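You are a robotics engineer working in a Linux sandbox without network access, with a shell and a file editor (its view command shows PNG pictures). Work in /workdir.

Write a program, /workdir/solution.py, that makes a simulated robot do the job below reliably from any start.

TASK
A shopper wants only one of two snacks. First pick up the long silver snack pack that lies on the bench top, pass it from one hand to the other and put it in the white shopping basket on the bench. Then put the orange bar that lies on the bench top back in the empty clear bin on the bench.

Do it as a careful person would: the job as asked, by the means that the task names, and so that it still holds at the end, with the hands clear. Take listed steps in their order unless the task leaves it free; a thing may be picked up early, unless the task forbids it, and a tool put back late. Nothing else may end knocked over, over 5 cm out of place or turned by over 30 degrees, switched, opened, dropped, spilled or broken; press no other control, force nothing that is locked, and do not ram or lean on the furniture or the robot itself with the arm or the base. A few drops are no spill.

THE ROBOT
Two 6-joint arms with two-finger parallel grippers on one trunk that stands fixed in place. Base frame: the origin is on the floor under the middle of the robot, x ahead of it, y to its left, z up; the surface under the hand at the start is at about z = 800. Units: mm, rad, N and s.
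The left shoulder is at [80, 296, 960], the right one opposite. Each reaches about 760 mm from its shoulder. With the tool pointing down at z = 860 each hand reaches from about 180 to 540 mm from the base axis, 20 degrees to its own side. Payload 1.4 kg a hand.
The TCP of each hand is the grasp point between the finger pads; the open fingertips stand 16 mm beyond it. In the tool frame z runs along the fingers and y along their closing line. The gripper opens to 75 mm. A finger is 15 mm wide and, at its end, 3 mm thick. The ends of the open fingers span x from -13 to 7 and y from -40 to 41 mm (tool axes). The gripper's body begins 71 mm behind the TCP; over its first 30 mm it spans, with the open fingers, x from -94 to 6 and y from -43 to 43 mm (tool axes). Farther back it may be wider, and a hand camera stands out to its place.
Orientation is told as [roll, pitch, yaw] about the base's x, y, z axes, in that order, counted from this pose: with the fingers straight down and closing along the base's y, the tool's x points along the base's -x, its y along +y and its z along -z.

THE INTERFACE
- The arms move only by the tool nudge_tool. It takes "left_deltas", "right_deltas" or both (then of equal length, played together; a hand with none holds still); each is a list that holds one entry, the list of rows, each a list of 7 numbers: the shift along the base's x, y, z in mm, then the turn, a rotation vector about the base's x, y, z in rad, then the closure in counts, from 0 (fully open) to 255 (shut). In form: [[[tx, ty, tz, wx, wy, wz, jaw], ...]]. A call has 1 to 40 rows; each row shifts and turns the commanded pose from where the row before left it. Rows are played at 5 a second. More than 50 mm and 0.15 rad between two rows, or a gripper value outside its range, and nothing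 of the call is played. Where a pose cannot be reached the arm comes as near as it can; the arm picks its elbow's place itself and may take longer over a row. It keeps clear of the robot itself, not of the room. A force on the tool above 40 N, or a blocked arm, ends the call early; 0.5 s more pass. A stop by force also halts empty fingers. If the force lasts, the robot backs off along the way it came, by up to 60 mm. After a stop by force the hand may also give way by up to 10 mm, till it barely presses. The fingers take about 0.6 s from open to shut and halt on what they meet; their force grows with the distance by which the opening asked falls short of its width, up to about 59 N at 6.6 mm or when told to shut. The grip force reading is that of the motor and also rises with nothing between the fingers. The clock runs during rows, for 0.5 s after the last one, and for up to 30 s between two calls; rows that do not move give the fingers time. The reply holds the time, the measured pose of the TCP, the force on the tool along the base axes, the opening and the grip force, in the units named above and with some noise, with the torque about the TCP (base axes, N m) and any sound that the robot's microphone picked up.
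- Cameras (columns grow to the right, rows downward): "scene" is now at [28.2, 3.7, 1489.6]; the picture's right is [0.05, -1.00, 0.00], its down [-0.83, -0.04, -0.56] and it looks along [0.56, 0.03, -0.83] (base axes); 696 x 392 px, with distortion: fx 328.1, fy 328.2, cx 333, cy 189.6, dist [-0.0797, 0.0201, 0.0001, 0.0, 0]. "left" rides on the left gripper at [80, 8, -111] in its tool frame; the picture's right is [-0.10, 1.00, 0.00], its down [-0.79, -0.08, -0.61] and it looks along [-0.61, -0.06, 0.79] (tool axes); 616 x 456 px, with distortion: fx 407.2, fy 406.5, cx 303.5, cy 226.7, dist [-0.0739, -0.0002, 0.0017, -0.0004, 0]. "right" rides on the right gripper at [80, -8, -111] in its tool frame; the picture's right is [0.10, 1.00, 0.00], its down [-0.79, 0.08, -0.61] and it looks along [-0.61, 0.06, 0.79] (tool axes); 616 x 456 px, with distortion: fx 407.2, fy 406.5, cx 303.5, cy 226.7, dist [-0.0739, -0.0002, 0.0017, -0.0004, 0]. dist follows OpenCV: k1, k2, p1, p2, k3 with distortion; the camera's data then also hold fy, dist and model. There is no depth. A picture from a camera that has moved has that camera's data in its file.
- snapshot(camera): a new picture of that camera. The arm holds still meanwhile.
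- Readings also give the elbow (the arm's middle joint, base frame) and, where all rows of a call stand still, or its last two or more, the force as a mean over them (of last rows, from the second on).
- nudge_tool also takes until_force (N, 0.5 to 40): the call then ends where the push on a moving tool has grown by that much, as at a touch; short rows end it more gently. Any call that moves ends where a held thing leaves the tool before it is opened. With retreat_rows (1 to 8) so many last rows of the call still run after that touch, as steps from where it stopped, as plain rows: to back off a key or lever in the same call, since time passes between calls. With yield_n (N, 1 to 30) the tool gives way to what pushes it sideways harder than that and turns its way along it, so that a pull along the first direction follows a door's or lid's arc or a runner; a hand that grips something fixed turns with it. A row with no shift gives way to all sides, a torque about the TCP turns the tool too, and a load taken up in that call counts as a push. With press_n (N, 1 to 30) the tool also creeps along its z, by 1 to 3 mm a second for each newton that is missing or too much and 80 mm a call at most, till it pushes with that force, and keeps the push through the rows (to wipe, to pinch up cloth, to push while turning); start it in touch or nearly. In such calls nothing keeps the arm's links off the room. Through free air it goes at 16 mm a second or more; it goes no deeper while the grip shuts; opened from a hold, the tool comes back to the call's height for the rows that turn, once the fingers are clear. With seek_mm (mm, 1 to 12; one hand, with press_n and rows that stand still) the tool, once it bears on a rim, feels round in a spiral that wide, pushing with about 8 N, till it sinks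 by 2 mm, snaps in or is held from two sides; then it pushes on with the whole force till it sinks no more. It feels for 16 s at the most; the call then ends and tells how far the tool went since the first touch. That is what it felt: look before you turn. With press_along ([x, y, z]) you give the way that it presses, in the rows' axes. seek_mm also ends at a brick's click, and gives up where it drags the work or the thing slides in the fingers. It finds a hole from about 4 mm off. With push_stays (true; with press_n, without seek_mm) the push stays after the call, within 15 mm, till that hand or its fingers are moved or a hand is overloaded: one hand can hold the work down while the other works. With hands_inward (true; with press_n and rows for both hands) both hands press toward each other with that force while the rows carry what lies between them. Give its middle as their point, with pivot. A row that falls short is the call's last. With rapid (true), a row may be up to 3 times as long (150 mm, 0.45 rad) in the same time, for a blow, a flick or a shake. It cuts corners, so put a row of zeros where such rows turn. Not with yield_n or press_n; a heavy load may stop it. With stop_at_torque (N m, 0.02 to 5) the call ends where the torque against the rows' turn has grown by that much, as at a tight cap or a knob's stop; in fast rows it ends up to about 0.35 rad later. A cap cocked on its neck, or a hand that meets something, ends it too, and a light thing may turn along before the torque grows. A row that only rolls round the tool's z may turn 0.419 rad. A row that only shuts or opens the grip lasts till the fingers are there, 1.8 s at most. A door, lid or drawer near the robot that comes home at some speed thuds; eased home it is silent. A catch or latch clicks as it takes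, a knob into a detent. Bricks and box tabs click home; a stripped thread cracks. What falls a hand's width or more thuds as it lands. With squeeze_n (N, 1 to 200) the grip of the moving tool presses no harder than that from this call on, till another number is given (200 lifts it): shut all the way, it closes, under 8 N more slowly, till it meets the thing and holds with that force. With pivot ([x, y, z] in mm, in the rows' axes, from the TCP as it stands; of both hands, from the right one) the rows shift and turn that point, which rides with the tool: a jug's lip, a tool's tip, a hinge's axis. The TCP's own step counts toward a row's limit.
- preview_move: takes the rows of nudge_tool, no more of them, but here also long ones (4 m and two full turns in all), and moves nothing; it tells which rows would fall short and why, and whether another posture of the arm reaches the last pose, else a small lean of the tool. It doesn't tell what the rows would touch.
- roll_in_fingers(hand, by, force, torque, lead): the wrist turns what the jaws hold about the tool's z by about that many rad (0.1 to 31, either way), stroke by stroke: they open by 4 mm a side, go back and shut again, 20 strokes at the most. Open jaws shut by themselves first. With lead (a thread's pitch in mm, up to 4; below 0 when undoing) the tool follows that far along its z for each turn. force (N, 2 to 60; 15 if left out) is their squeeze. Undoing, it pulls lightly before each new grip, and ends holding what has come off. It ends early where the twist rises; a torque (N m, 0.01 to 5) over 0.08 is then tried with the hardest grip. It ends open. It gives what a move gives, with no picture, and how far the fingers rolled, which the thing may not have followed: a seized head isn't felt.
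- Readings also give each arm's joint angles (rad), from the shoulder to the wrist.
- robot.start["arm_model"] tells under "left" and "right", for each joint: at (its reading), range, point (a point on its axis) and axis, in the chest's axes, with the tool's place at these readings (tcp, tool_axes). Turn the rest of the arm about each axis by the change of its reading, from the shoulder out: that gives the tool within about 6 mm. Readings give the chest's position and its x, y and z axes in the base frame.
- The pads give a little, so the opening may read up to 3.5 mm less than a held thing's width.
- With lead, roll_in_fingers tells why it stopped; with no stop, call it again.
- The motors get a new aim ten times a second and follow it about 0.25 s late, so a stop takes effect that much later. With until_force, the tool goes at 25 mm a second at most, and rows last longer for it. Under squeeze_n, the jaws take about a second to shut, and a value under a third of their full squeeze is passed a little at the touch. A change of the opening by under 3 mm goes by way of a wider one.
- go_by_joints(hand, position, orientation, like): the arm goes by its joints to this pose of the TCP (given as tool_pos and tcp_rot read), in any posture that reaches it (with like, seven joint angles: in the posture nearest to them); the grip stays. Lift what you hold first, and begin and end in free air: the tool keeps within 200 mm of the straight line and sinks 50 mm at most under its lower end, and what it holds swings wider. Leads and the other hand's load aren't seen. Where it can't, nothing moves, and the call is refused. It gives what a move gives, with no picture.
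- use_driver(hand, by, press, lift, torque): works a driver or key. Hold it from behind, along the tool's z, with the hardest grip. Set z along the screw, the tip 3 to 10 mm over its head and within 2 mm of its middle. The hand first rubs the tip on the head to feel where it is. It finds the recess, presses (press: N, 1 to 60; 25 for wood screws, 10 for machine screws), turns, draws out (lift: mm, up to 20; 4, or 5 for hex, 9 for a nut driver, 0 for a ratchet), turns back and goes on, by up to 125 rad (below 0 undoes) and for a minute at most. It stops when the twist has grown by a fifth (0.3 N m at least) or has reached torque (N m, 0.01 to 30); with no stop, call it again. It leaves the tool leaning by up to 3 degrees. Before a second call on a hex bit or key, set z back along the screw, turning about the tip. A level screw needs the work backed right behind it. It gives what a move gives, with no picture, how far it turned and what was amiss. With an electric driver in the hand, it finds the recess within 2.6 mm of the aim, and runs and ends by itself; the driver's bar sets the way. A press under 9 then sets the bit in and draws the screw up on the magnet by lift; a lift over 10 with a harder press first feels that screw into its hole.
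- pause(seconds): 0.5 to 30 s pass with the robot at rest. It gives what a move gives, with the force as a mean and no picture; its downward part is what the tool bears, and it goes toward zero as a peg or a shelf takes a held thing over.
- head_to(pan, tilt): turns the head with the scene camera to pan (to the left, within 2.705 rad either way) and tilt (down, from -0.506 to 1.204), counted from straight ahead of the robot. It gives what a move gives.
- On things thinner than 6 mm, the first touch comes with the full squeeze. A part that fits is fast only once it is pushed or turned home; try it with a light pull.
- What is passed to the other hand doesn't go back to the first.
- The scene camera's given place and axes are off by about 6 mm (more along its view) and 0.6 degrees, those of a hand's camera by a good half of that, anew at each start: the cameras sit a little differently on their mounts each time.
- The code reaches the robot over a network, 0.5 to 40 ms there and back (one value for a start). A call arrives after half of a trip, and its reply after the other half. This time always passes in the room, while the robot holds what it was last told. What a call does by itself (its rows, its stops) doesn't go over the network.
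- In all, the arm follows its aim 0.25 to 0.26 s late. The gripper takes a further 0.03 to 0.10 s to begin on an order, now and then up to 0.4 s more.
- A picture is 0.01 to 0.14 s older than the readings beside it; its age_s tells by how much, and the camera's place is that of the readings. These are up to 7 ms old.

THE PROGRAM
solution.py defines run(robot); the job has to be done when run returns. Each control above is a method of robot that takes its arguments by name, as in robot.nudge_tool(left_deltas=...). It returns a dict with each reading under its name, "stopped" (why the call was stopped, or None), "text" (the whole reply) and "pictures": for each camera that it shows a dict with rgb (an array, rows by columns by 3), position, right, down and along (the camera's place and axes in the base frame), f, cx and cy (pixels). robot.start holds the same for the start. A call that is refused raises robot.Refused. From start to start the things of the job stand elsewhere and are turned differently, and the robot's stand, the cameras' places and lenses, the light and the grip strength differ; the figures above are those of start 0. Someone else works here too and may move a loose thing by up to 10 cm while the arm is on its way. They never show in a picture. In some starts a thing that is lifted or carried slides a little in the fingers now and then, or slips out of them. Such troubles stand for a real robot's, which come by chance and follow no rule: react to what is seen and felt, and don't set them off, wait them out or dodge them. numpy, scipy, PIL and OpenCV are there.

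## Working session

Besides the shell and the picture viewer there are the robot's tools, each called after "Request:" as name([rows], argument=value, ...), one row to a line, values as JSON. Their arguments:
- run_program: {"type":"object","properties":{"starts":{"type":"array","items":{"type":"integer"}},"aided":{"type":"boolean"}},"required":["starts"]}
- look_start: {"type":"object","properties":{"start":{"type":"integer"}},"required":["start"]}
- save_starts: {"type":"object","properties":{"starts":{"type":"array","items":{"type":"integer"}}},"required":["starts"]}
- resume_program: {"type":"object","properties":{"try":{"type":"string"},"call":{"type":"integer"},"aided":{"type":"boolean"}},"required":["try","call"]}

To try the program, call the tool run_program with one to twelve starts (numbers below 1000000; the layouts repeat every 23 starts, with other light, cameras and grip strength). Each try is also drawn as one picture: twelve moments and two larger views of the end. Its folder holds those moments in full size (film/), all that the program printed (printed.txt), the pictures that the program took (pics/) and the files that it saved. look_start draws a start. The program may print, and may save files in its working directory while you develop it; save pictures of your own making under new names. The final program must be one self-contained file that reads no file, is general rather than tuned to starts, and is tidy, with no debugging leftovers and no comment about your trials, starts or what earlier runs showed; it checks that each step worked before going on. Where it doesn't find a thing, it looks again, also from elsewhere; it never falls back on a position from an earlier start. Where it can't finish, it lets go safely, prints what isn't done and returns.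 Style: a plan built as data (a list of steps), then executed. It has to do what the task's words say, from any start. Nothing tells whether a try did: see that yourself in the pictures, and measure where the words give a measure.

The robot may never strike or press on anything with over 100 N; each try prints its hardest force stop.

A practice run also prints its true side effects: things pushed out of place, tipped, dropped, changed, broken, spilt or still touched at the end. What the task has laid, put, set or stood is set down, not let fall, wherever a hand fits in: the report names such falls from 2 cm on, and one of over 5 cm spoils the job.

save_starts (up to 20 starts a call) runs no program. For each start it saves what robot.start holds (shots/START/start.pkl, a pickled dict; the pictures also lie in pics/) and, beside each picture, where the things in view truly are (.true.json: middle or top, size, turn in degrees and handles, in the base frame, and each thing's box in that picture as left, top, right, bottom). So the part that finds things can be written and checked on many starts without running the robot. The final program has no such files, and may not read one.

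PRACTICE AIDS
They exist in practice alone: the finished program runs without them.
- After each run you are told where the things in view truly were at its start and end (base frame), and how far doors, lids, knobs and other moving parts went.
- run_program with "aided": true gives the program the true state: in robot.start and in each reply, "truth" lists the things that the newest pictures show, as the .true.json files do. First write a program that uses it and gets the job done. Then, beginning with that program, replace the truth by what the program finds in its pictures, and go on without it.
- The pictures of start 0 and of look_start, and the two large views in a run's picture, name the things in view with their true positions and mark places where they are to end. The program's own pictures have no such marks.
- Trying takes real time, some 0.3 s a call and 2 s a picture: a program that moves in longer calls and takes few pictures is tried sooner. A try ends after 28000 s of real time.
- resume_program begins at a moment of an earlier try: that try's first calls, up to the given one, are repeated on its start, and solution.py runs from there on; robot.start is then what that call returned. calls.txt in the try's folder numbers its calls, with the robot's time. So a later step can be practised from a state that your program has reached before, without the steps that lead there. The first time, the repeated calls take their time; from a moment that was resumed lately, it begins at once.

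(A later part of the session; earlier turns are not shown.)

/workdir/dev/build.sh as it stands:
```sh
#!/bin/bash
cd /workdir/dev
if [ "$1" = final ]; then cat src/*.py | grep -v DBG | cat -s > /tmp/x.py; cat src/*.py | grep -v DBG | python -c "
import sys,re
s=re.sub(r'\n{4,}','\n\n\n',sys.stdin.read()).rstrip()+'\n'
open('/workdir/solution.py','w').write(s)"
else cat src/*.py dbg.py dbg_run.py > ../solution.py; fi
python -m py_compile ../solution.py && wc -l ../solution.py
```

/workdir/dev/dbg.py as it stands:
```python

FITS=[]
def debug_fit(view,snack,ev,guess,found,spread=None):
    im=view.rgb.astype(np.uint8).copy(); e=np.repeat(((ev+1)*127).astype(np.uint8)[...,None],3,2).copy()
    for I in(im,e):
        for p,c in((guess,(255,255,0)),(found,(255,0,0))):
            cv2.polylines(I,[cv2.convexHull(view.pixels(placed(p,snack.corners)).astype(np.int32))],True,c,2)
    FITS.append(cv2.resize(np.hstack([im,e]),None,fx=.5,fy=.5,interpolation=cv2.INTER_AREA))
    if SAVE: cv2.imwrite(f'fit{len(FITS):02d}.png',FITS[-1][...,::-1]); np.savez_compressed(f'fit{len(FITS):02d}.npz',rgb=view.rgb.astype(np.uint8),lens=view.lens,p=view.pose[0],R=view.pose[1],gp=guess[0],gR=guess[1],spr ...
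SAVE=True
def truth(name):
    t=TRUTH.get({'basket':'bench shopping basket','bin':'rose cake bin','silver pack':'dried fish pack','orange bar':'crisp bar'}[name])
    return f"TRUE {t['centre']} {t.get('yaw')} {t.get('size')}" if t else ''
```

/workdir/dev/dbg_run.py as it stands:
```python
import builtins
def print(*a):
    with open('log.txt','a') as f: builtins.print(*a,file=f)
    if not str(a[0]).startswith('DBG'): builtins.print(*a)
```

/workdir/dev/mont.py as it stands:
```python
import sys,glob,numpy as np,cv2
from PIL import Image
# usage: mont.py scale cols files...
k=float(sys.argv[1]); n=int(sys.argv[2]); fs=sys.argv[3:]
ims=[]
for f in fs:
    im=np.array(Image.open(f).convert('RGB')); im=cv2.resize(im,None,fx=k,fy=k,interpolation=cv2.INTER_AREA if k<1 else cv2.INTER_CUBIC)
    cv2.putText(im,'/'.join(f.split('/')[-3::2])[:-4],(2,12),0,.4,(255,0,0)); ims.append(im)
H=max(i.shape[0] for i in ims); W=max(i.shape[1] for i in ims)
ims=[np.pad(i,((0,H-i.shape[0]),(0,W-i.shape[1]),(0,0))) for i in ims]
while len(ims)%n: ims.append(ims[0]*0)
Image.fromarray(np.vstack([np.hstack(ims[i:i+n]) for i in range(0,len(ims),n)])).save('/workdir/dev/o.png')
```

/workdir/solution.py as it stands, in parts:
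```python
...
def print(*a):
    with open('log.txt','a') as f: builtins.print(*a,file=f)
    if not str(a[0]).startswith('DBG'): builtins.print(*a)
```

Request:
run_program(starts=[7,8,9,10,11,12,13,14], aided=true)

```text
start 7: the program ran to its end; ended at 231 s after 148 calls; force stops 0; side effects: none; picture: runs/013_start7/film.png
truly, at the start (base frame, mm): dried fish pack middle [460.0, -100.0, 810.0], turned -90.0 degrees; bench shopping basket middle [752.0, 233.0, 935.0], turned 69.0 degrees; crisp bar middle [460.0, -320.0, 814.0], turned -90.0 degrees; rose cake bin middle [790.0, -260.0, 862.0], turned -85.0 degrees; calculator middle [450.0, -600.0, 810.0], turned -90.0 degrees; second bench drawer middle [590.0, 104.0, 564.0], slid to 0.0 (shut 0.0, open 455.0); left basket handle middle [676.0, 38.0, 1077.0], turned to -0.0 degrees (shut 0.0, open 120.0); crackers key middle [692.0, -617.0, 880.0], slid to -0.0 (shut 0.0, open 3.0)
truly, at the end (base frame, mm): dried fish pack middle [736.0, 177.0, 829.0], turned 75.0 degrees; bench shopping basket middle [756.0, 233.0, 935.0], turned 68.0 degrees; crisp bar middle [774.0, -214.0, 818.0], turned -19.0 degrees; rose cake bin middle [790.0, -260.0, 862.0], turned -85.0 degrees; calculator middle [450.0, -600.0, 810.0], turned -90.0 degrees; right carton flap middle [535.0, 645.0, 1214.0], turned to 12.0 degrees (shut 0.0, open 270.0)
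truly, parts that move: second bench drawer slides from 0 (shut) to 455 (open) mm: 0 at the start, 0 to 0 on the way, 0 at the end; left basket handle turns from 0 (shut) to 120 (open) degrees: -0 at the start, -0 to -0 on the way, -0 at the end; crackers key slides from 0 (shut) to 3 (open) mm: -0 at the start, -0 to -0 on the way, -0 at the end; top bench drawer slides from 0 (shut) to 455 (open) mm: 0 at the start, 0 to 0 on the way, 0 at the end; right carton flap turns from 0 (shut) to 270 (open) degrees: 12 at the start, 12 to 12 on the way, 12 at the end; right basket handle turns from 0 (shut) to 120 (open) degrees: -0 at the start, -0 to -0 on the way, -0 at the end; bars key slides from 0 (shut) to 3 (open) mm: -0 at the start, -0 to -0 on the way, -0 at the end; third bench drawer slides from 0 (shut) to 455 (open) mm: 0 at the start, 0 to 0 on the way, 0 at the end

start 8: the program ran to its end; ended at 218 s after 143 calls; force stops 0; side effects: none; picture: runs/013_start8/film.png
truly, at the start (base frame, mm): dried fish pack middle [410.0, -50.0, 810.0], turned -90.0 degrees; bench shopping basket middle [742.0, 296.0, 935.0], turned -28.0 degrees; crisp bar middle [410.0, -270.0, 814.0], turned -90.0 degrees; rose cake bin middle [695.0, -254.0, 862.0], turned 97.0 degrees; calculator middle [400.0, -550.0, 810.0], turned -90.0 degrees; bars key middle [642.0, -468.0, 880.0], slid to -0.0 (shut 0.0, open 3.0); bags key middle [642.0, -518.0, 880.0], slid to -0.0 (shut 0.0, open 3.0); left basket handle middle [557.0, 394.0, 1077.0], turned to -0.0 degrees (shut 0.0, open 120.0); second bench drawer middle [540.0, 154.0, 564.0], slid to 0.0 (shut 0.0, open 455.0)
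truly, at the end (base frame, mm): dried fish pack middle [658.0, 329.0, 829.0], turned -25.0 degrees; bench shopping basket middle [738.0, 282.0, 935.0], turned -33.0 degrees; crisp bar middle [642.0, -301.0, 818.0], turned -147.0 degrees; rose cake bin middle [695.0, -254.0, 862.0], turned 96.0 degrees; calculator middle [400.0, -550.0, 810.0], turned -90.0 degrees; left basket handle middle [562.0, 396.0, 1077.0], turned to -0.0 degrees (shut 0.0, open 120.0); bars key middle [642.0, -468.0, 880.0], slid to -0.0 (shut 0.0, open 3.0); bags key middle [642.0, -518.0, 880.0], slid to -0.0 (shut 0.0, open 3.0); right carton flap middle [485.0, 695.0, 1214.0], turned to 12.0 degrees (shut 0.0, open 270.0); crackers key middle [642.0, -567.0, 880.0], slid to -0.0 (shut 0.0, open 3.0)
truly, parts that move: bars key slides from 0 (shut) to 3 (open) mm: -0 at the start, -0 to -0 on the way, -0 at the end; bags key slides from 0 (shut) to 3 (open) mm: -0 at the start, -0 to -0 on the way, -0 at the end; left basket handle turns from 0 (shut) to 120 (open) degrees: -0 at the start, -0 to 1.6 on the way, -0 at the end; second bench drawer slides from 0 (shut) to 455 (open) mm: 0 at the start, 0 to 0 on the way, 0 at the end; right carton flap turns from 0 (shut) to 270 (open) degrees: 12 at the start, 12 to 12 on the way, 12 at the end; crackers key slides from 0 (shut) to 3 (open) mm: -0 at the start, -0 to -0 on the way, -0 at the end; right basket handle turns from 0 (shut) to 120 (open) degrees: -0 at the start, -0 to -0 on the way, -0 at the end; third bench drawer slides from 0 (shut) to 455 (open) mm: 0 at the start, 0 to 0 on the way, 0 at the end

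start 9: the program ran to its end; ended at 255 s after 165 calls; force stops 0; side effects: none; picture: runs/013_start9/film.png
truly, at the start (base frame, mm): dried fish pack middle [410.0, -50.0, 810.0], turned -90.0 degrees; bench shopping basket middle [619.0, 293.0, 935.0], turned -73.0 degrees; crisp bar middle [410.0, -270.0, 814.0], turned -90.0 degrees; rose cake bin middle [794.0, -200.0, 862.0], turned -72.0 degrees; calculator middle [400.0, -550.0, 810.0], turned -90.0 degrees; left basket handle middle [559.0, 494.0, 1077.0], turned to -0.0 degrees (shut 0.0, open 120.0); second bench drawer middle [540.0, 154.0, 564.0], slid to 0.0 (shut 0.0, open 455.0)
truly, at the end (base frame, mm): dried fish pack middle [592.0, 330.0, 829.0], turned -74.0 degrees; bench shopping basket middle [603.0, 282.0, 935.0], turned -78.0 degrees; crisp bar middle [708.0, -186.0, 818.0], turned -72.0 degrees; rose cake bin middle [794.0, -200.0, 862.0], turned -72.0 degrees; calculator middle [400.0, -550.0, 810.0], turned -90.0 degrees; left basket handle middle [560.0, 487.0, 1077.0], turned to -0.0 degrees (shut 0.0, open 120.0); bars key middle [642.0, -468.0, 880.0], slid to -0.0 (shut 0.0, open 3.0); bags key middle [642.0, -518.0, 880.0], slid to -0.0 (shut 0.0, open 3.0); crackers key middle [642.0, -567.0, 880.0], slid to -0.0 (shut 0.0, open 3.0)
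truly, parts that move: left basket handle turns from 0 (shut) to 120 (open) degrees: -0 at the start, -0 to -0 on the way, -0 at the end; second bench drawer slides from 0 (shut) to 455 (open) mm: 0 at the start, 0 to 0 on the way, 0 at the end; bars key slides from 0 (shut) to 3 (open) mm: -0 at the start, -0 to -0 on the way, -0 at the end; bags key slides from 0 (shut) to 3 (open) mm: -0 at the start, -0 to -0 on the way, -0 at the end; right carton flap turns from 0 (shut) to 270 (open) degrees: 12 at the start, 12 to 12 on the way, 12 at the end; crackers key slides from 0 (shut) to 3 (open) mm: -0 at the start, -0 to -0 on the way, -0 at the end; right basket handle turns from 0 (shut) to 120 (open) degrees: -0 at the start, -0 to -0 on the way, -0 at the end; third bench drawer slides from 0 (shut) to 455 (open) mm: 0 at the start, 0 to 0 on the way, 0 at the end
Could not put the pack in the basket: the left hand stopped early: out of reach.

start 10: the program ran to its end; ended at 225 s after 147 calls; force stops 0; side effects: none; picture: runs/013_start10/film.png
truly, at the start (base frame, mm): dried fish pack middle [410.0, -50.0, 810.0], turned -90.0 degrees; bench shopping basket middle [614.0, 266.0, 935.0], turned 168.0 degrees; crisp bar middle [410.0, -270.0, 814.0], turned -90.0 degrees; rose cake bin middle [719.0, -220.0, 862.0], turned -90.0 degrees; right basket handle middle [409.0, 308.0, 1077.0], turned to -0.0 degrees (shut 0.0, open 120.0); calculator middle [400.0, -550.0, 810.0], turned -90.0 degrees; bars key middle [642.0, -468.0, 880.0], slid to -0.0 (shut 0.0, open 3.0); right carton flap middle [485.0, 695.0, 1214.0], turned to 12.0 degrees (shut 0.0, open 270.0)
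truly, at the end (base frame, mm): dried fish pack middle [542.0, 291.0, 829.0], turned -34.0 degrees; bench shopping basket middle [612.0, 267.0, 935.0], turned 169.0 degrees; crisp bar middle [644.0, -187.0, 818.0], turned -8.0 degrees; rose cake bin middle [719.0, -220.0, 862.0], turned -90.0 degrees; right basket handle middle [406.0, 306.0, 1077.0], turned to -0.0 degrees (shut 0.0, open 120.0); calculator middle [400.0, -550.0, 810.0], turned -90.0 degrees; bars key middle [642.0, -468.0, 880.0], slid to -0.0 (shut 0.0, open 3.0); right carton flap middle [485.0, 695.0, 1214.0], turned to 12.0 degrees (shut 0.0, open 270.0); bags key middle [642.0, -518.0, 880.0], slid to -0.0 (shut 0.0, open 3.0); crackers key middle [642.0, -567.0, 880.0], slid to -0.0 (shut 0.0, open 3.0)
truly, parts that move: right basket handle turns from 0 (shut) to 120 (open) degrees: -0 at the start, -0 to 0.6 on the way, -0 at the end; bars key slides from 0 (shut) to 3 (open) mm: -0 at the start, -0 to -0 on the way, -0 at the end; right carton flap turns from 0 (shut) to 270 (open) degrees: 12 at the start, 12 to 12 on the way, 12 at the end; bags key slides from 0 (shut) to 3 (open) mm: -0 at the start, -0 to -0 on the way, -0 at the end; crackers key slides from 0 (shut) to 3 (open) mm: -0 at the start, -0 to -0 on the way, -0 at the end; second bench drawer slides from 0 (shut) to 455 (open) mm: 0 at the start, 0 to 0 on the way, 0 at the end; left basket handle turns from 0 (shut) to 120 (open) degrees: -0 at the start, -0 to -0 on the way, -0 at the end; third bench drawer slides from 0 (shut) to 455 (open) mm: 0 at the start, 0 to 0 on the way, 0 at the end

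start 11: the program ran to its end; ended at 241 s after 160 calls; force stops 0; side effects: none; picture: runs/013_start11/film.png
truly, at the start (base frame, mm): dried fish pack middle [410.0, -100.0, 810.0], turned -90.0 degrees; bench shopping basket middle [729.0, 196.0, 935.0], turned 180.0 degrees; crisp bar middle [410.0, -320.0, 814.0], turned -90.0 degrees; rose cake bin middle [688.0, -318.0, 862.0], turned 91.0 degrees; right basket handle middle [520.0, 197.0, 1077.0], turned to -0.0 degrees (shut 0.0, open 120.0); calculator middle [400.0, -600.0, 810.0], turned -90.0 degrees; bars key middle [642.0, -518.0, 880.0], slid to -0.0 (shut 0.0, open 3.0); second bench drawer middle [540.0, 104.0, 564.0], slid to 0.0 (shut 0.0, open 455.0)
truly, at the end (base frame, mm): dried fish pack middle [675.0, 167.0, 829.0], turned 69.0 degrees; bench shopping basket middle [731.0, 212.0, 935.0], turned -173.0 degrees; crisp bar middle [681.0, -251.0, 818.0], turned -43.0 degrees; rose cake bin middle [688.0, -318.0, 862.0], turned 91.0 degrees; calculator middle [400.0, -600.0, 810.0], turned -90.0 degrees; right basket handle middle [523.0, 189.0, 1077.0], turned to -0.0 degrees (shut 0.0, open 120.0); right carton flap middle [485.0, 645.0, 1214.0], turned to 12.0 degrees (shut 0.0, open 270.0); bars key middle [642.0, -518.0, 880.0], slid to -0.0 (shut 0.0, open 3.0); bags key middle [642.0, -568.0, 880.0], slid to -0.0 (shut 0.0, open 3.0)
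truly, parts that move: right basket handle turns from 0 (shut) to 120 (open) degrees: -0 at the start, -0 to 1.5 on the way, -0 at the end; bars key slides from 0 (shut) to 3 (open) mm: -0 at the start, -0 to -0 on the way, -0 at the end; second bench drawer slides from 0 (shut) to 455 (open) mm: 0 at the start, 0 to 0 on the way, 0 at the end; right carton flap turns from 0 (shut) to 270 (open) degrees: 12 at the start, 12 to 12 on the way, 12 at the end; bags key slides from 0 (shut) to 3 (open) mm: -0 at the start, -0 to -0 on the way, -0 at the end; left basket handle turns from 0 (shut) to 120 (open) degrees: -0 at the start, -0 to -0 on the way, -0 at the end; third bench drawer slides from 0 (shut) to 455 (open) mm: 0 at the start, 0 to 0 on the way, 0 at the end; crackers key slides from 0 (shut) to 3 (open) mm: -0 at the start, -0 to -0 on the way, -0 at the end

start 12: the program ran to its end; ended at 103 s after 69 calls; force stops 0; side effects: bench basket was pushed out of place; fish stick is still touched; picture: runs/013_start12/film.png
truly, at the start (base frame, mm): dried fish pack middle [410.0, -50.0, 810.0], turned -90.0 degrees; bench shopping basket middle [754.0, 287.0, 935.0], turned 15.0 degrees; crisp bar middle [410.0, -270.0, 814.0], turned -90.0 degrees; rose cake bin middle [790.0, -191.0, 862.0], turned -66.0 degrees; calculator middle [400.0, -550.0, 810.0], turned -90.0 degrees; bars key middle [642.0, -468.0, 880.0], slid to -0.0 (shut 0.0, open 3.0); left basket handle middle [551.0, 234.0, 1077.0], turned to -0.0 degrees (shut 0.0, open 120.0); bags key middle [642.0, -518.0, 880.0], slid to -0.0 (shut 0.0, open 3.0); second bench drawer middle [540.0, 154.0, 564.0], slid to 0.0 (shut 0.0, open 455.0)
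truly, at the end (base frame, mm): dried fish pack middle [340.0, -88.0, 883.0], turned -39.0 degrees; bench shopping basket middle [570.0, 296.0, 935.0], turned 16.0 degrees; crisp bar middle [410.0, -270.0, 814.0], turned -90.0 degrees; rose cake bin middle [790.0, -191.0, 862.0], turned -66.0 degrees; left basket handle middle [368.0, 239.0, 1077.0], turned to -0.0 degrees (shut 0.0, open 120.0); calculator middle [400.0, -550.0, 810.0], turned -90.0 degrees
truly, parts that move: bars key slides from 0 (shut) to 3 (open) mm: -0 at the start, -0 to -0 on the way, -0 at the end; left basket handle turns from 0 (shut) to 120 (open) degrees: -0 at the start, -0 to 0.8 on the way, -0 at the end; bags key slides from 0 (shut) to 3 (open) mm: -0 at the start, -0 to -0 on the way, -0 at the end; second bench drawer slides from 0 (shut) to 455 (open) mm: 0 at the start, 0 to 0 on the way, 0 at the end; right carton flap turns from 0 (shut) to 270 (open) degrees: 12 at the start, 12 to 12 on the way, 12 at the end; crackers key slides from 0 (shut) to 3 (open) mm: -0 at the start, -0 to -0 on the way, -0 at the end
Could not pass the pack to the left hand: the left hand stopped early: out of reach.
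Could not pass the pack to the left hand: the left hand stopped early: out of reach.
Could not pass the pack to the left hand: the left hand stopped early: out of reach.
Could not pass the pack to the left hand: the left hand stopped early: out of reach.

start 13: the program ran to its end; ended at 236 s after 145 calls; force stops 0; side effects: none; picture: runs/013_start13/film.png
truly, at the start (base frame, mm): dried fish pack middle [360.0, -100.0, 810.0], turned -90.0 degrees; bench shopping basket middle [625.0, 235.0, 935.0], turned 70.0 degrees; crisp bar middle [360.0, -320.0, 814.0], turned -90.0 degrees; rose cake bin middle [684.0, -280.0, 862.0], turned -109.0 degrees; bars key middle [592.0, -518.0, 880.0], slid to -0.0 (shut 0.0, open 3.0); left basket handle middle [555.0, 38.0, 1077.0], turned to -0.0 degrees (shut 0.0, open 120.0); second bench drawer middle [490.0, 104.0, 564.0], slid to 0.0 (shut 0.0, open 455.0)
truly, at the end (base frame, mm): dried fish pack middle [618.0, 165.0, 829.0], turned 116.0 degrees; bench shopping basket middle [619.0, 239.0, 935.0], turned 70.0 degrees; crisp bar middle [652.0, -221.0, 818.0], turned -50.0 degrees; rose cake bin middle [684.0, -280.0, 862.0], turned -109.0 degrees; calculator middle [350.0, -600.0, 810.0], turned -90.0 degrees; right carton flap middle [435.0, 645.0, 1214.0], turned to 12.0 degrees (shut 0.0, open 270.0); bars key middle [592.0, -518.0, 880.0], slid to -0.0 (shut 0.0, open 3.0); bags key middle [592.0, -568.0, 880.0], slid to -0.0 (shut 0.0, open 3.0); crackers key middle [592.0, -617.0, 880.0], slid to -0.0 (shut 0.0, open 3.0); tare key middle [592.0, -667.0, 880.0], slid to -0.0 (shut 0.0, open 3.0); right basket handle middle [690.0, 436.0, 1077.0], turned to -0.0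 degrees (shut 0.0, open 120.0)
truly, parts that move: bars key slides from 0 (shut) to 3 (open) mm: -0 at the start, -0 to -0 on the way, -0 at the end; left basket handle turns from 0 (shut) to 120 (open) degrees: -0 at the start, -0 to -0 on the way, -0 at the end; second bench drawer slides from 0 (shut) to 455 (open) mm: 0 at the start, 0 to 0 on the way, 0 at the end; right carton flap turns from 0 (shut) to 270 (open) degrees: 12 at the start, 12 to 12 on the way, 12 at the end; bags key slides from 0 (shut) to 3 (open) mm: -0 at the start, -0 to -0 on the way, -0 at the end; crackers key slides from 0 (shut) to 3 (open) mm: -0 at the start, -0 to -0 on the way, -0 at the end; right basket handle turns from 0 (shut) to 120 (open) degrees: -0 at the start, -0 to -0 on the way, -0 at the end; third bench drawer slides from 0 (shut) to 455 (open) mm: 0 at the start, 0 to 0 on the way, 0 at the end

start 14: the program ran to its end; ended at 225 s after 144 calls; force stops 0; side effects: none; picture: runs/013_start14/film.png
truly, at the start (base frame, mm): dried fish pack middle [360.0, 0.0, 810.0], turned -90.0 degrees; bench shopping basket middle [676.0, 280.0, 935.0], turned 19.0 degrees; crisp bar middle [360.0, -220.0, 814.0], turned -90.0 degrees; rose cake bin middle [669.0, -170.0, 862.0], turned -90.0 degrees; calculator middle [350.0, -500.0, 810.0], turned -90.0 degrees; bags key middle [592.0, -468.0, 880.0], slid to -0.0 (shut 0.0, open 3.0); crackers key middle [592.0, -517.0, 880.0], slid to -0.0 (shut 0.0, open 3.0); left basket handle middle [477.0, 214.0, 1077.0], turned to -0.0 degrees (shut 0.0, open 120.0); right carton flap middle [435.0, 745.0, 1214.0], turned to 12.0 degrees (shut 0.0, open 270.0); price scale middle [761.0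, -590.0, 992.0], turned -90.0 degrees
truly, at the end (base frame, mm): dried fish pack middle [581.0, 262.0, 829.0], turned -4.0 degrees; bench shopping basket middle [675.0, 282.0, 935.0], turned 21.0 degrees; crisp bar middle [636.0, -107.0, 818.0], turned -31.0 degrees; rose cake bin middle [669.0, -170.0, 862.0], turned -90.0 degrees; calculator middle [350.0, -500.0, 810.0], turned -90.0 degrees; left basket handle middle [479.0, 208.0, 1077.0], turned to -0.0 degrees (shut 0.0, open 120.0); bars key middle [592.0, -418.0, 880.0], slid to -0.0 (shut 0.0, open 3.0); bags key middle [592.0, -468.0, 880.0], slid to -0.0 (shut 0.0, open 3.0); crackers key middle [592.0, -517.0, 880.0], slid to -0.0 (shut 0.0, open 3.0); tare key middle [592.0, -567.0, 880.0], slid to -0.0 (shut 0.0, open 3.0); print key middle [592.0, -616.0, 880.0], slid to -0.0 (shut 0.0, open 3.0)
truly, parts that move: bags key slides from 0 (shut) to 3 (open) mm: -0 at the start, -0 to -0 on the way, -0 at the end; crackers key slides from 0 (shut) to 3 (open) mm: -0 at the start, -0 to -0 on the way, -0 at the end; left basket handle turns from 0 (shut) to 120 (open) degrees: -0 at the start, -0 to 0.9 on the way, -0 at the end; right carton flap turns from 0 (shut) to 270 (open) degrees: 12 at the start, 12 to 12 on the way, 12 at the end; bars key slides from 0 (shut) to 3 (open) mm: -0 at the start, -0 to -0 on the way, -0 at the end; tare key slides from 0 (shut) to 3 (open) mm: -0 at the start, -0 to -0 on the way, -0 at the end; print key slides from 0 (shut) to 3 (open) mm: -0 at the start, -0 to -0 on the way, -0 at the end; second bench drawer slides from 0 (shut) to 455 (open) mm: 0 at the start, 0 to 0 on the way, 0 at the end
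```

```bash
cd /workdir/dev; python dig.py 013
```

```text
013_start7 draw 240/41|lay 15|down 829.0 lag[ 9 -2 24]|lay 11|down 832.0 lag[ 6 -1 15] 
    fits .89 .87 .84 .84 .73 .72 .87 .87 .79 .92 .98 .89 .76 .83 .92 routes 55 25 25 23 33 43 25 25 21 25 xylag (9, '135.0 put the pack')
013_start8 draw 210/34|lay 18|down 829.0 lag[ 6 -1 18]|lay 1|down 822.0 lag[ 4 1 14] 
    fits .89 .9 .85 .84 .87 .86 .89 .54 .86 .9 .97 .94 .77 .78 .89 routes 56 26 26 20 33 35 26 26 25 29 xylag (11, '67.9 bring the basket')
013_start9 draw 120/28|lay 15|down 829.0 lag[10 1 19]|<138.4 left hand out of reach, approached as far as the arm can: row 1 (row 1: the arm can't take that pose from this posture; short by 0.0 mm and 0.052 rad)>|!!Could not put the pack in the basket: the left hand stopped early: out of reach.|lay 14|down 829.0 lag[-6 0 -8]|lay 2|down 825.0 lag[ 5 1 16] 
    fits .86 .84 .83 .84 .74 .7 .91 .59 .87 .91 .94 .9 .97 .94 .85 .86 -0.42 routes 6 42 24 24 8 40 45 24 24 24 24 32 xylag (23, '171.8 have the basket')
013_start10 draw 30/21|lay 14|down 829.0 lag[ 9 -1 22]|lay 9|down 821.0 lag[ 6 -1 19] 
    fits .91 .86 .84 .84 .87 .83 .85 .57 .82 .7 .96 .95 .94 .76 .9 routes 55 26 26 13 36 39 27 27 33 xylag (13, '66.7 bring the basket')
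013_start11 draw 150/31|lay 13|down 831.0 lag[ 9 -4 21]|lay 6|down 828.0 lag[ 5 1 17] 
    fits .87 .85 .79 .8 .84 .84 .8 .79 .74 .87 .98 .87 .86 .76 .77 .88 routes 17 54 26 26 18 29 36 26 26 29 30 xylag (10, '144.6 put the pack')
013_start12 draw 180/31|<86.9 left hand out of reach, approached as far as the arm can: row 15 (row 15: the arm can't take that pose from this posture; short by 14.0 mm and 0.017 r>|!!Could not pass the pack to the left hand: the left hand stopped early: out of reach.|draw 0/13|<96.9 left hand out of reach, approached as far as the arm can: row 37 (row 37: joint 4 at its end (1 is at the shoulder); short by 10.0 mm and 0.052 rad)>|!!Could not pass the pack to the left hand: the left hand stopped early: out of reach.|draw 0/13|<99.9 left hand out of reach, approached as far as the arm can: row 1 (row 1: joint 4 at its end (1 is at the shoulder); short by 9.0 mm and 0.052 rad)>|!!Could not pass the pack to the left hand: the left hand stopped early: out of reach.|draw 0/13|<102.8 left hand out of reach, approached as far as the arm can: row 1 (row 1: joint 4, 6 at its end (1 is at the shoulder); short by 7.0 mm and 0.087 rad)>|!!Could not pass the pack to the left hand: the left hand stopped early: out of reach. 
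    fits .88 .87 .86 .86 .55 .74 routes 26 26 22 21 46 46 xylag (451, '86.9 pass the pack')
013_start13 draw 120/28|lay 15|down 829.0 lag[ 9 -0 19]|lay 0|down 822.0 lag[ 6 -1 16] 
    fits .88 .91 .75 .74 .89 .91 .83 .71 .78 .88 .97 .9 .72 .73 .88 routes 52 24 24 16 16 29 40 24 24 27 xylag (15, '177.3 have the basket')
013_start14 draw 90/25|lay 23|down 829.0 lag[ 8 1 22]|lay 0|down 825.0 lag[ 6 -0 15] 
    fits .84 .88 .84 .86 .73 .83 .93 .92 .86 .73 .96 .9 .89 .87 .74 routes 39 26 26 25 33 35 26 26 26 xylag (10, '66.9 bring the basket')
```

```bash
cd /workdir/runs; sed -n '/==== put the pack/,/==== pick up the orange/p' 013_start9/log.txt | cut -c5-330 | sed -n '3,8p;16,48p'; echo; sed -n '/==== pass/,$p' 013_start12/log.txt | cut -c5-520 | head -20; tail -22 013_start9/log.txt | cut -c5-200 | head -5;  python ../dev/mont.py 1 2 013_start9/fit0[589].png 013_start9/fit17.png 013_start8/fit08.png 013_start12/fit05.png
```

```text
fit [-13.45   1.35   1.94  -0.    -0.02  -0.21] -0.65 0.87
held [53.45 -1.94 -1.35] [[-0.98, -0.02, 0.2], [-0.2, -0.0, -0.98], [0.02, -1.0, -0.0]] [ 343.89 -108.84  896.58] TRUE [364.0, -81.0, 885.0] -22.0 [49.0, 20.0, 166.0]
lay [ 0.19  0.65  1.5   1.02  0.2  -1.76] 14.512069382088157
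route left 0 [54. 52.] 40
123.1 left [ 501.  248. 1199.] lag [-1. -2. -2.] F [-1.  0. -0.] gap 19.6 
127.7 left [483. 370. 892.] lag [-0. -2.  3.] F [-4. -2. -1.] gap 19.6 
133.4 left [475. 368. 844.] lag [ 5. -1.  9.] F [-2.  1.  3.] gap 19.6 
134.2 left [474. 368. 839.] lag [ 5. -0.  9.] F [-1.  0.  3.] gap 19.6 
134.9 left [472. 368. 835.] lag [ 5. -0.  9.] F [-5. -2.  2.] gap 19.8 
135.6 left [473. 367. 834.] lag [ 7. -1. 12.] F [-3.  1.  4.] gap 19.6 
136.3 left [473. 368. 834.] lag [ 8. -0. 16.] F [-5. -0.  6.] gap 19.6 
137.0 left [473. 368. 834.] lag [10.  1. 19.] F [-5. -1.  6.] gap 19.6 
down TRUE [481.0, 339.0, 829.0] -160.0 [49.0, 20.0, 166.0]
138.4 left [473. 368. 836.] lag [10.  1. 21.] F [2. 1. 1.] gap 44.6  left hand out of reach, approached as far as the arm can: row 1 (row 1: the arm can't take that pose from this posture; short by 0.0 mm and 0.052 rad)
d not put the pack in the basket: the left hand stopped early: out of reach.
==== have the pack in the left hand
==== put the pack in the basket
tub basket [497. 291. 800.] 106 TRUE [495.0, 292.0, 935.0] -74.0 [496.0, 336.0, 271.0]
fit [ 3.98 10.76 -0.8  -0.01  0.02  0.  ] -0.94 0.94
held [ 50.37  -0.29 -12.06] [[-0.98, -0.01, 0.19], [-0.19, 0.02, -0.98], [0.0, -1.0, -0.02]] [492.89 319.85 837.47] TRUE [480.0, 339.0, 829.0] -71.0 [49.0, 20.0, 166.0]
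lay [ 0.19  0.69  1.5   1.01  0.18 -1.84] 14.495665043259464
140.6 left [479. 371. 852.] lag [-10.  -1. -25.] F [ 2.  0. -1.] gap 44.6 
fit [  7.22 -12.56  -5.95  -0.05  -0.06  -0.05] -0.95 0.9
held [45.64  5.33  1.76] [[-0.97, -0.07, 0.23], [-0.24, 0.06, -0.97], [0.05, -1.0, -0.08]] [494.22 328.39 842.56] TRUE [480.0, 339.0, 829.0] -71.0 [49.0, 20.0, 166.0]
142.7 left [470. 370. 824.] lag [-10.  -0. -18.] F [-3. -1.  1.] gap 44.6 
143.4 left [471. 370. 823.] lag [ -8.  -0. -16.] F [-4. -0.  1.] gap 44.6 
144.1 left [472. 370. 823.] lag [ -7.   0. -12.] F [-0. -0.  4.] gap 44.6 
144.9 left [471. 370. 822.] lag [-6.  0. -8.] F [-5. -1.  5.] gap 44.6 
down TRUE [480.0, 339.0, 829.0] -26.0 [49.0, 20.0, 166.0]
146.0 left [471. 370. 822.] lag [-6.  0. -8.] F [-4. -1.  5.] gap 44.6 
147.9 left [481. 370. 863.] lag [-10.  -2. -24.] F [ 4.  0. -0.] gap 44.6 
route left 0 [48. 45.] 45
154.4 left [ 261.  414. 1123.] lag [ -7.  -1. -17.] F [ 1. -1.  1.] gap 44.6 
==== have the basket in its place
tub basket [496. 290. 800.] 106 TRUE [495.0, 292.0, 935.0] -74.0 [496.0, 336.0, 271.0]
rim (40, 160) -0.3 0.2 2.0 [ 0.21 -0.29  1.84  1.28 -0.18 -1.64] 0.0
156.2 left [ 260.  414. 1123.] lag [ -8.  -2. -17.] F [1. 0. 2.] gap 74.5 
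route left 0 [45. 24.] 24
162.3 left [ 303.  290. 1090.] lag [-12.   0. -17.] F [ 0. -0.  4.] gap 74.5 

==== pass the pack to the left hand
79.6 left [ 220.  439. 1048.] lag [ 0. -1.  1.] F [ 1. -2.  2.] gap 75.0 
fit [ 2.72 -0.53  0.58  0.01 -0.02 -0.  ] -0.43 0.55
held [-39.42  -1.27  16.54] [[-0.93, 0.01, 0.36], [0.01, 1.0, -0.0], [-0.36, 0.0, -0.93]] [360.31 -52.29 895.27] TRUE [358.0, -50.0, 888.0] -24.0 [49.0, 20.0, 166.0]
meeting [ 0.25  0.39  1.88  0.96  0.84 -0.58] [[343. -91. 895.]] [[0.61, 0.79, 0.08], [-0.62, 0.41, 0.67], [0.49, -0.46, 0.74]] [41.] [0.]
81.3 right [ 316. -125.  889.] lag [-0. -1. -5.] F [ 5.  1. -1.] gap 48.9 
fit [ 0.26 -0.33 -0.68 -0.01 -0.   -0.  ] -0.77 0.74
held [-39.42  -1.6   17.27] [[-0.93, 0.01, 0.36], [0.01, 1.0, 0.01], [-0.36, 0.02, -0.93]] [342.51 -91.02 889.11] TRUE [340.0, -88.0, 883.0] -38.0 [49.0, 20.0, 166.0]
route left 0 [39. 22.] 22
86.9 left [ 187.  410. 1363.] lag [-151.  425.  319.] F [-1. -0. -0.] gap 75.0  left hand out of reach, approached as far as the arm can: row 15 (row 15: the arm can't take that pose from this posture; short by 14.0 mm and 0.017 rad)
d not pass the pack to the left hand: the left hand stopped early: out of reach.
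==== pick up the silver pack
==== bring the basket within reach
tub basket [572. 297. 800.] 16 TRUE [570.0, 296.0, 935.0] 16.0 [496.0, 336.0, 271.0]
draw 0 13
==== pass the pack to the left hand
route left 0 [21. 45.] 21
96.9 left [ 122.  457. 1525.] lag [-30. -44.  50.] F [-0. -0.  3.] gap 75.0  left hand out of reach, approached as far as the arm can: row 37 (row 37: joint 4 at its end (1 is at the shoulder); short by 10.0 mm and 0.052 rad)
d not pass the pack to the left hand: the left hand stopped early: out of reach.
==== pick up the silver pack
==== put the bar in the bin
bin 0.11825653910636902
tub bin [ 796. -199.  800.] 18 TRUE [794.0, -200.0, 862.0] -72.0 [266.0, 359.0, 124.0]
fit [ 0.69  0.22  1.19  0.   -0.03  0.  ] -0.9 0.86
held [-4.59  0.23 18.96] [[-0.72, -0.0, 0.7], [0.01, 1.0, 0.01], [-0.7, 0.01, -0.72]] [ 388.97 -264.8   880.8 ] TRUE [406.0, -267.0, 887.0] -90.0 [30.0, 28.0, 125.0]
```

View /workdir/dev/o.png

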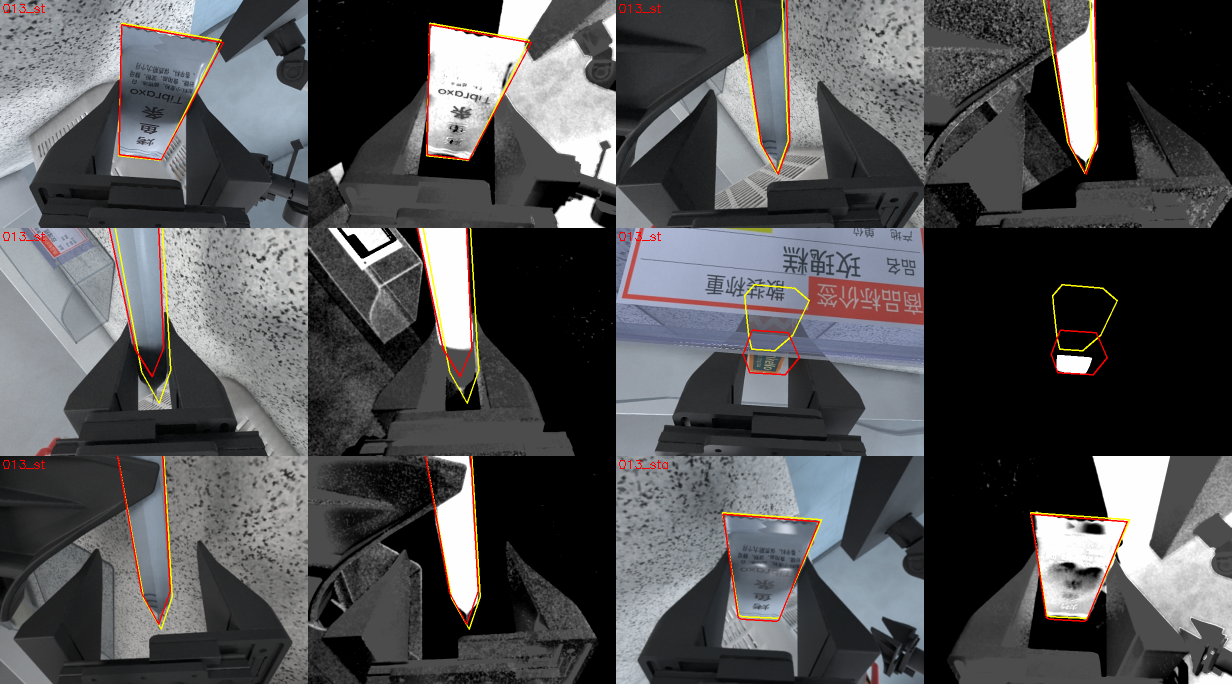

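```bash
cd /workdir/dev; grep -E " 13[78]\.[0-9] s" ../runs/013_start9/calls.txt; sed -n '/==== pick up the orange/,/==== put the bar/p' ../runs/013_start9/log.txt | grep -E "grasp|fit|held|seen"| cut -c5-200; cat > x3.py <<'E'

def run(robot):
    def t(r): return [l for l in r['text'].split('\n') if not l.startswith(('right','chest','head','left_m','left_e','left j'))]
    print(t(robot.preview_move(left_deltas=[[[0,0,0,0,0,0,255]]])))
    print(t(robot.preview_move(left_deltas=[[[0,0,0,0,0,0,102]]])))
    print(t(robot.nudge_tool(left_deltas=[[[0,0,0,0,0,0,255]]])))
    print(t(robot.nudge_tool(left_deltas=[[[0,0,0,0,0,0,102]]*3])))
    print(t(robot.nudge_tool(left_deltas=[[[2,0,10,0,0,0,102]]*6])))
E
./build.sh; cat x3.py >> ../solution.py
```

```text
91 137.0 s nudge_tool
92 138.4 s nudge_tool
93 138.4 s snapshot
94 138.6 s snapshot
grasp 0.0 0.35 0.0 119.0 0.0
fit [-4.75  6.54 16.53 -0.02 -0.    0.01] -0.9 0.97
seen [ 403.25 -265.46  830.53] [1.   0.01 0.  ] 7 TRUE [410.0, -270.0, 814.0] -90.0 [30.0, 28.0, 125.0]
fit [-0.13  0.66 -0.7   0.01  0.   -0.  ] -0.97 0.94
seen [ 403.12 -264.8   829.82] [ 1.    0.01 -0.  ] 4 TRUE [410.0, -270.0, 814.0] -90.0 [30.0, 28.0, 125.0]
fit [-10.33   0.01 -14.01  -0.01   0.45  -0.  ] -0.9 0.85
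held [-3.25  0.01 19.3 ] [[-0.7, -0.0, 0.72], [0.01, 1.0, 0.01], [-0.72, 0.01, -0.7]] [ 387.82 -265.03  880.04] TRUE [406.0, -268.0, 887.0] -90.0 [30.0, 28.0, 125.0]
1075 ../solution.py
```

Request:
resume_program(try="013_start9", call=91)

```text
start 9: the program ran to its end; ended at 141 s after 5 calls; force stops 0; side effects: bench basket was pushed out of place; picture: runs/014_start9/film.png
truly, at the start (base frame, mm): dried fish pack middle [410.0, -50.0, 810.0], turned -90.0 degrees; bench shopping basket middle [619.0, 293.0, 935.0], turned -73.0 degrees; crisp bar middle [410.0, -270.0, 814.0], turned -90.0 degrees; rose cake bin middle [794.0, -200.0, 862.0], turned -72.0 degrees; calculator middle [400.0, -550.0, 810.0], turned -90.0 degrees; left basket handle middle [559.0, 494.0, 1077.0], turned to -0.0 degrees (shut 0.0, open 120.0); second bench drawer middle [540.0, 154.0, 564.0], slid to 0.0 (shut 0.0, open 455.0)
truly, at the end (base frame, mm): dried fish pack middle [480.0, 339.0, 829.0], turned -71.0 degrees; bench shopping basket middle [495.0, 292.0, 935.0], turned -74.0 degrees; crisp bar middle [410.0, -270.0, 814.0], turned -90.0 degrees; rose cake bin middle [794.0, -200.0, 862.0], turned -72.0 degrees; left basket handle middle [436.0, 493.0, 1077.0], turned to -0.0 degrees (shut 0.0, open 120.0); calculator middle [400.0, -550.0, 810.0], turned -90.0 degrees; right basket handle middle [553.0, 91.0, 1077.0], turned to -0.0 degrees (shut 0.0, open 120.0); second bench drawer middle [540.0, 154.0, 564.0], slid to 0.0 (shut 0.0, open 455.0); bars key middle [642.0, -468.0, 880.0], slid to -0.0 (shut 0.0, open 3.0); bags key middle [642.0, -518.0, 880.0], slid to -0.0 (shut 0.0, open 3.0); crackers key middle [642.0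, -567.0, 880.0], slid to -0.0 (shut 0.0, open 3.0)
truly, parts that move: left basket handle turns from 0 (shut) to 120 (open) degrees: -0 at the start, -0 to -0 on the way, -0 at the end; second bench drawer slides from 0 (shut) to 455 (open) mm: 0 at the start, 0 to 0 on the way, 0 at the end; right basket handle turns from 0 (shut) to 120 (open) degrees: -0 at the start, -0 to -0 on the way, -0 at the end; third bench drawer slides from 0 (shut) to 455 (open) mm: 0 at the start, 0 to 0 on the way, 0 at the end; bars key slides from 0 (shut) to 3 (open) mm: -0 at the start, -0 to -0 on the way, -0 at the end; bags key slides from 0 (shut) to 3 (open) mm: -0 at the start, -0 to -0 on the way, -0 at the end; crackers key slides from 0 (shut) to 3 (open) mm: -0 at the start, -0 to -0 on the way, -0 at the end
['every row is in reach']
['every row is in reach']
['time_s: 137.8', 'left_tool_pos: [472.7, 367.9, 833.9]', 'left_tcp_rot: [0.009, -0.199, 1.948]', 'left_wrist_force: [-3.2, 0.2, 5.8]', 'left_finger_gap: 19.6', 'left_finger_force: 16.2', 'left_joint angles: [-0.188, 0.672, 0.0, 1.491, 1.025, 1.765, 1.765]']
['time_s: 139.1', 'left_tool_pos: [473.6, 368.0, 835.5]', 'left_tcp_rot: [0.005, -0.197, 1.949]', 'left_wrist_force: [3.1, 0.8, 1.3]', 'left_finger_gap: 44.6', 'left_finger_force: 0.1', 'left_joint angles: [-0.188, 0.668, 0.0, 1.489, 1.026, 1.763, 1.765]', "left hand out of reach, approached as far as the arm can: row 1 (row 1: the arm can't take that pose from this posture; short by 0.0 mm and 0.052 rad)"]
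['time_s: 140.8', 'left_tool_pos: [471.6, 367.2, 866.1]', 'left_tcp_rot: [0.026, -0.201, 1.944]', 'left_wrist_force: [-5.6, 0.1, -2.4]', 'left_finger_gap: 44.6', 'left_finger_force: 0.1', 'left_joint angles: [-0.187, 0.646, 0.0, 1.403, 1.157, 1.763, 1.766]']
```

```bash
cd /workdir/runs; sed -n '/==== pick up the orange/,/==== put the bar/p' 013_start9/log.txt | cut -c5-150 | tail -15;  python ../dev/mont.py 1 2 013_start9/fit1[45].png
```

```text
216.4 right [ 384. -265.  841.] lag [ 3. -1.  4.] F [ 0. -1.  3.] gap 74.8 
217.2 right [ 384. -265.  837.] lag [ 3. -1.  4.] F [-0. -1.  1.] gap 74.8 
217.9 right [ 384. -265.  833.] lag [ 2. -1.  4.] F [ 1. -0.  2.] gap 74.8 
218.6 right [ 384. -265.  829.] lag [ 2. -1.  4.] F [-0. -0.  2.] gap 74.8 
219.3 right [ 384. -265.  824.] lag [ 2. -1.  3.] F [ 0. -0.  2.] gap 74.8 
220.1 right [ 384. -265.  823.] lag [ 2. -1.  6.] F [-1. -1.  5.] gap 74.8 
220.8 right [ 384. -265.  823.] lag [ 2. -1. 10.] F [-0. -1.  8.] gap 74.8 
221.5 right [ 384. -265.  822.] lag [ 3. -1. 13.] F [-1. -2. 12.] gap 74.5 
222.6 right [ 384. -265.  823.] lag [ 3. -1.  2.] F [ 1. -0.  1.] gap 74.8 
226.6 right [ 383. -265.  823.] lag [ 1. -1.  2.] F [ 1. -0.  1.] gap 29.4 
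227.5 right [ 383. -265.  823.] lag [ 1. -1.  2.] F [-2.  0. -0.] gap 29.4 
229.6 right [ 378. -265.  897.] lag [-3. -1. -6.] F [ 1.  0. -2.] gap 29.4 
fit [-10.33   0.01 -14.01  -0.01   0.45  -0.  ] -0.9 0.85
held [-3.25  0.01 19.3 ] [[-0.7, -0.0, 0.72], [0.01, 1.0, 0.01], [-0.72, 0.01, -0.7]] [ 387.82 -265.03  880.04] TRUE [406.0, -268.0, 887.0] -90.0 
==== put the bar in the bin
```

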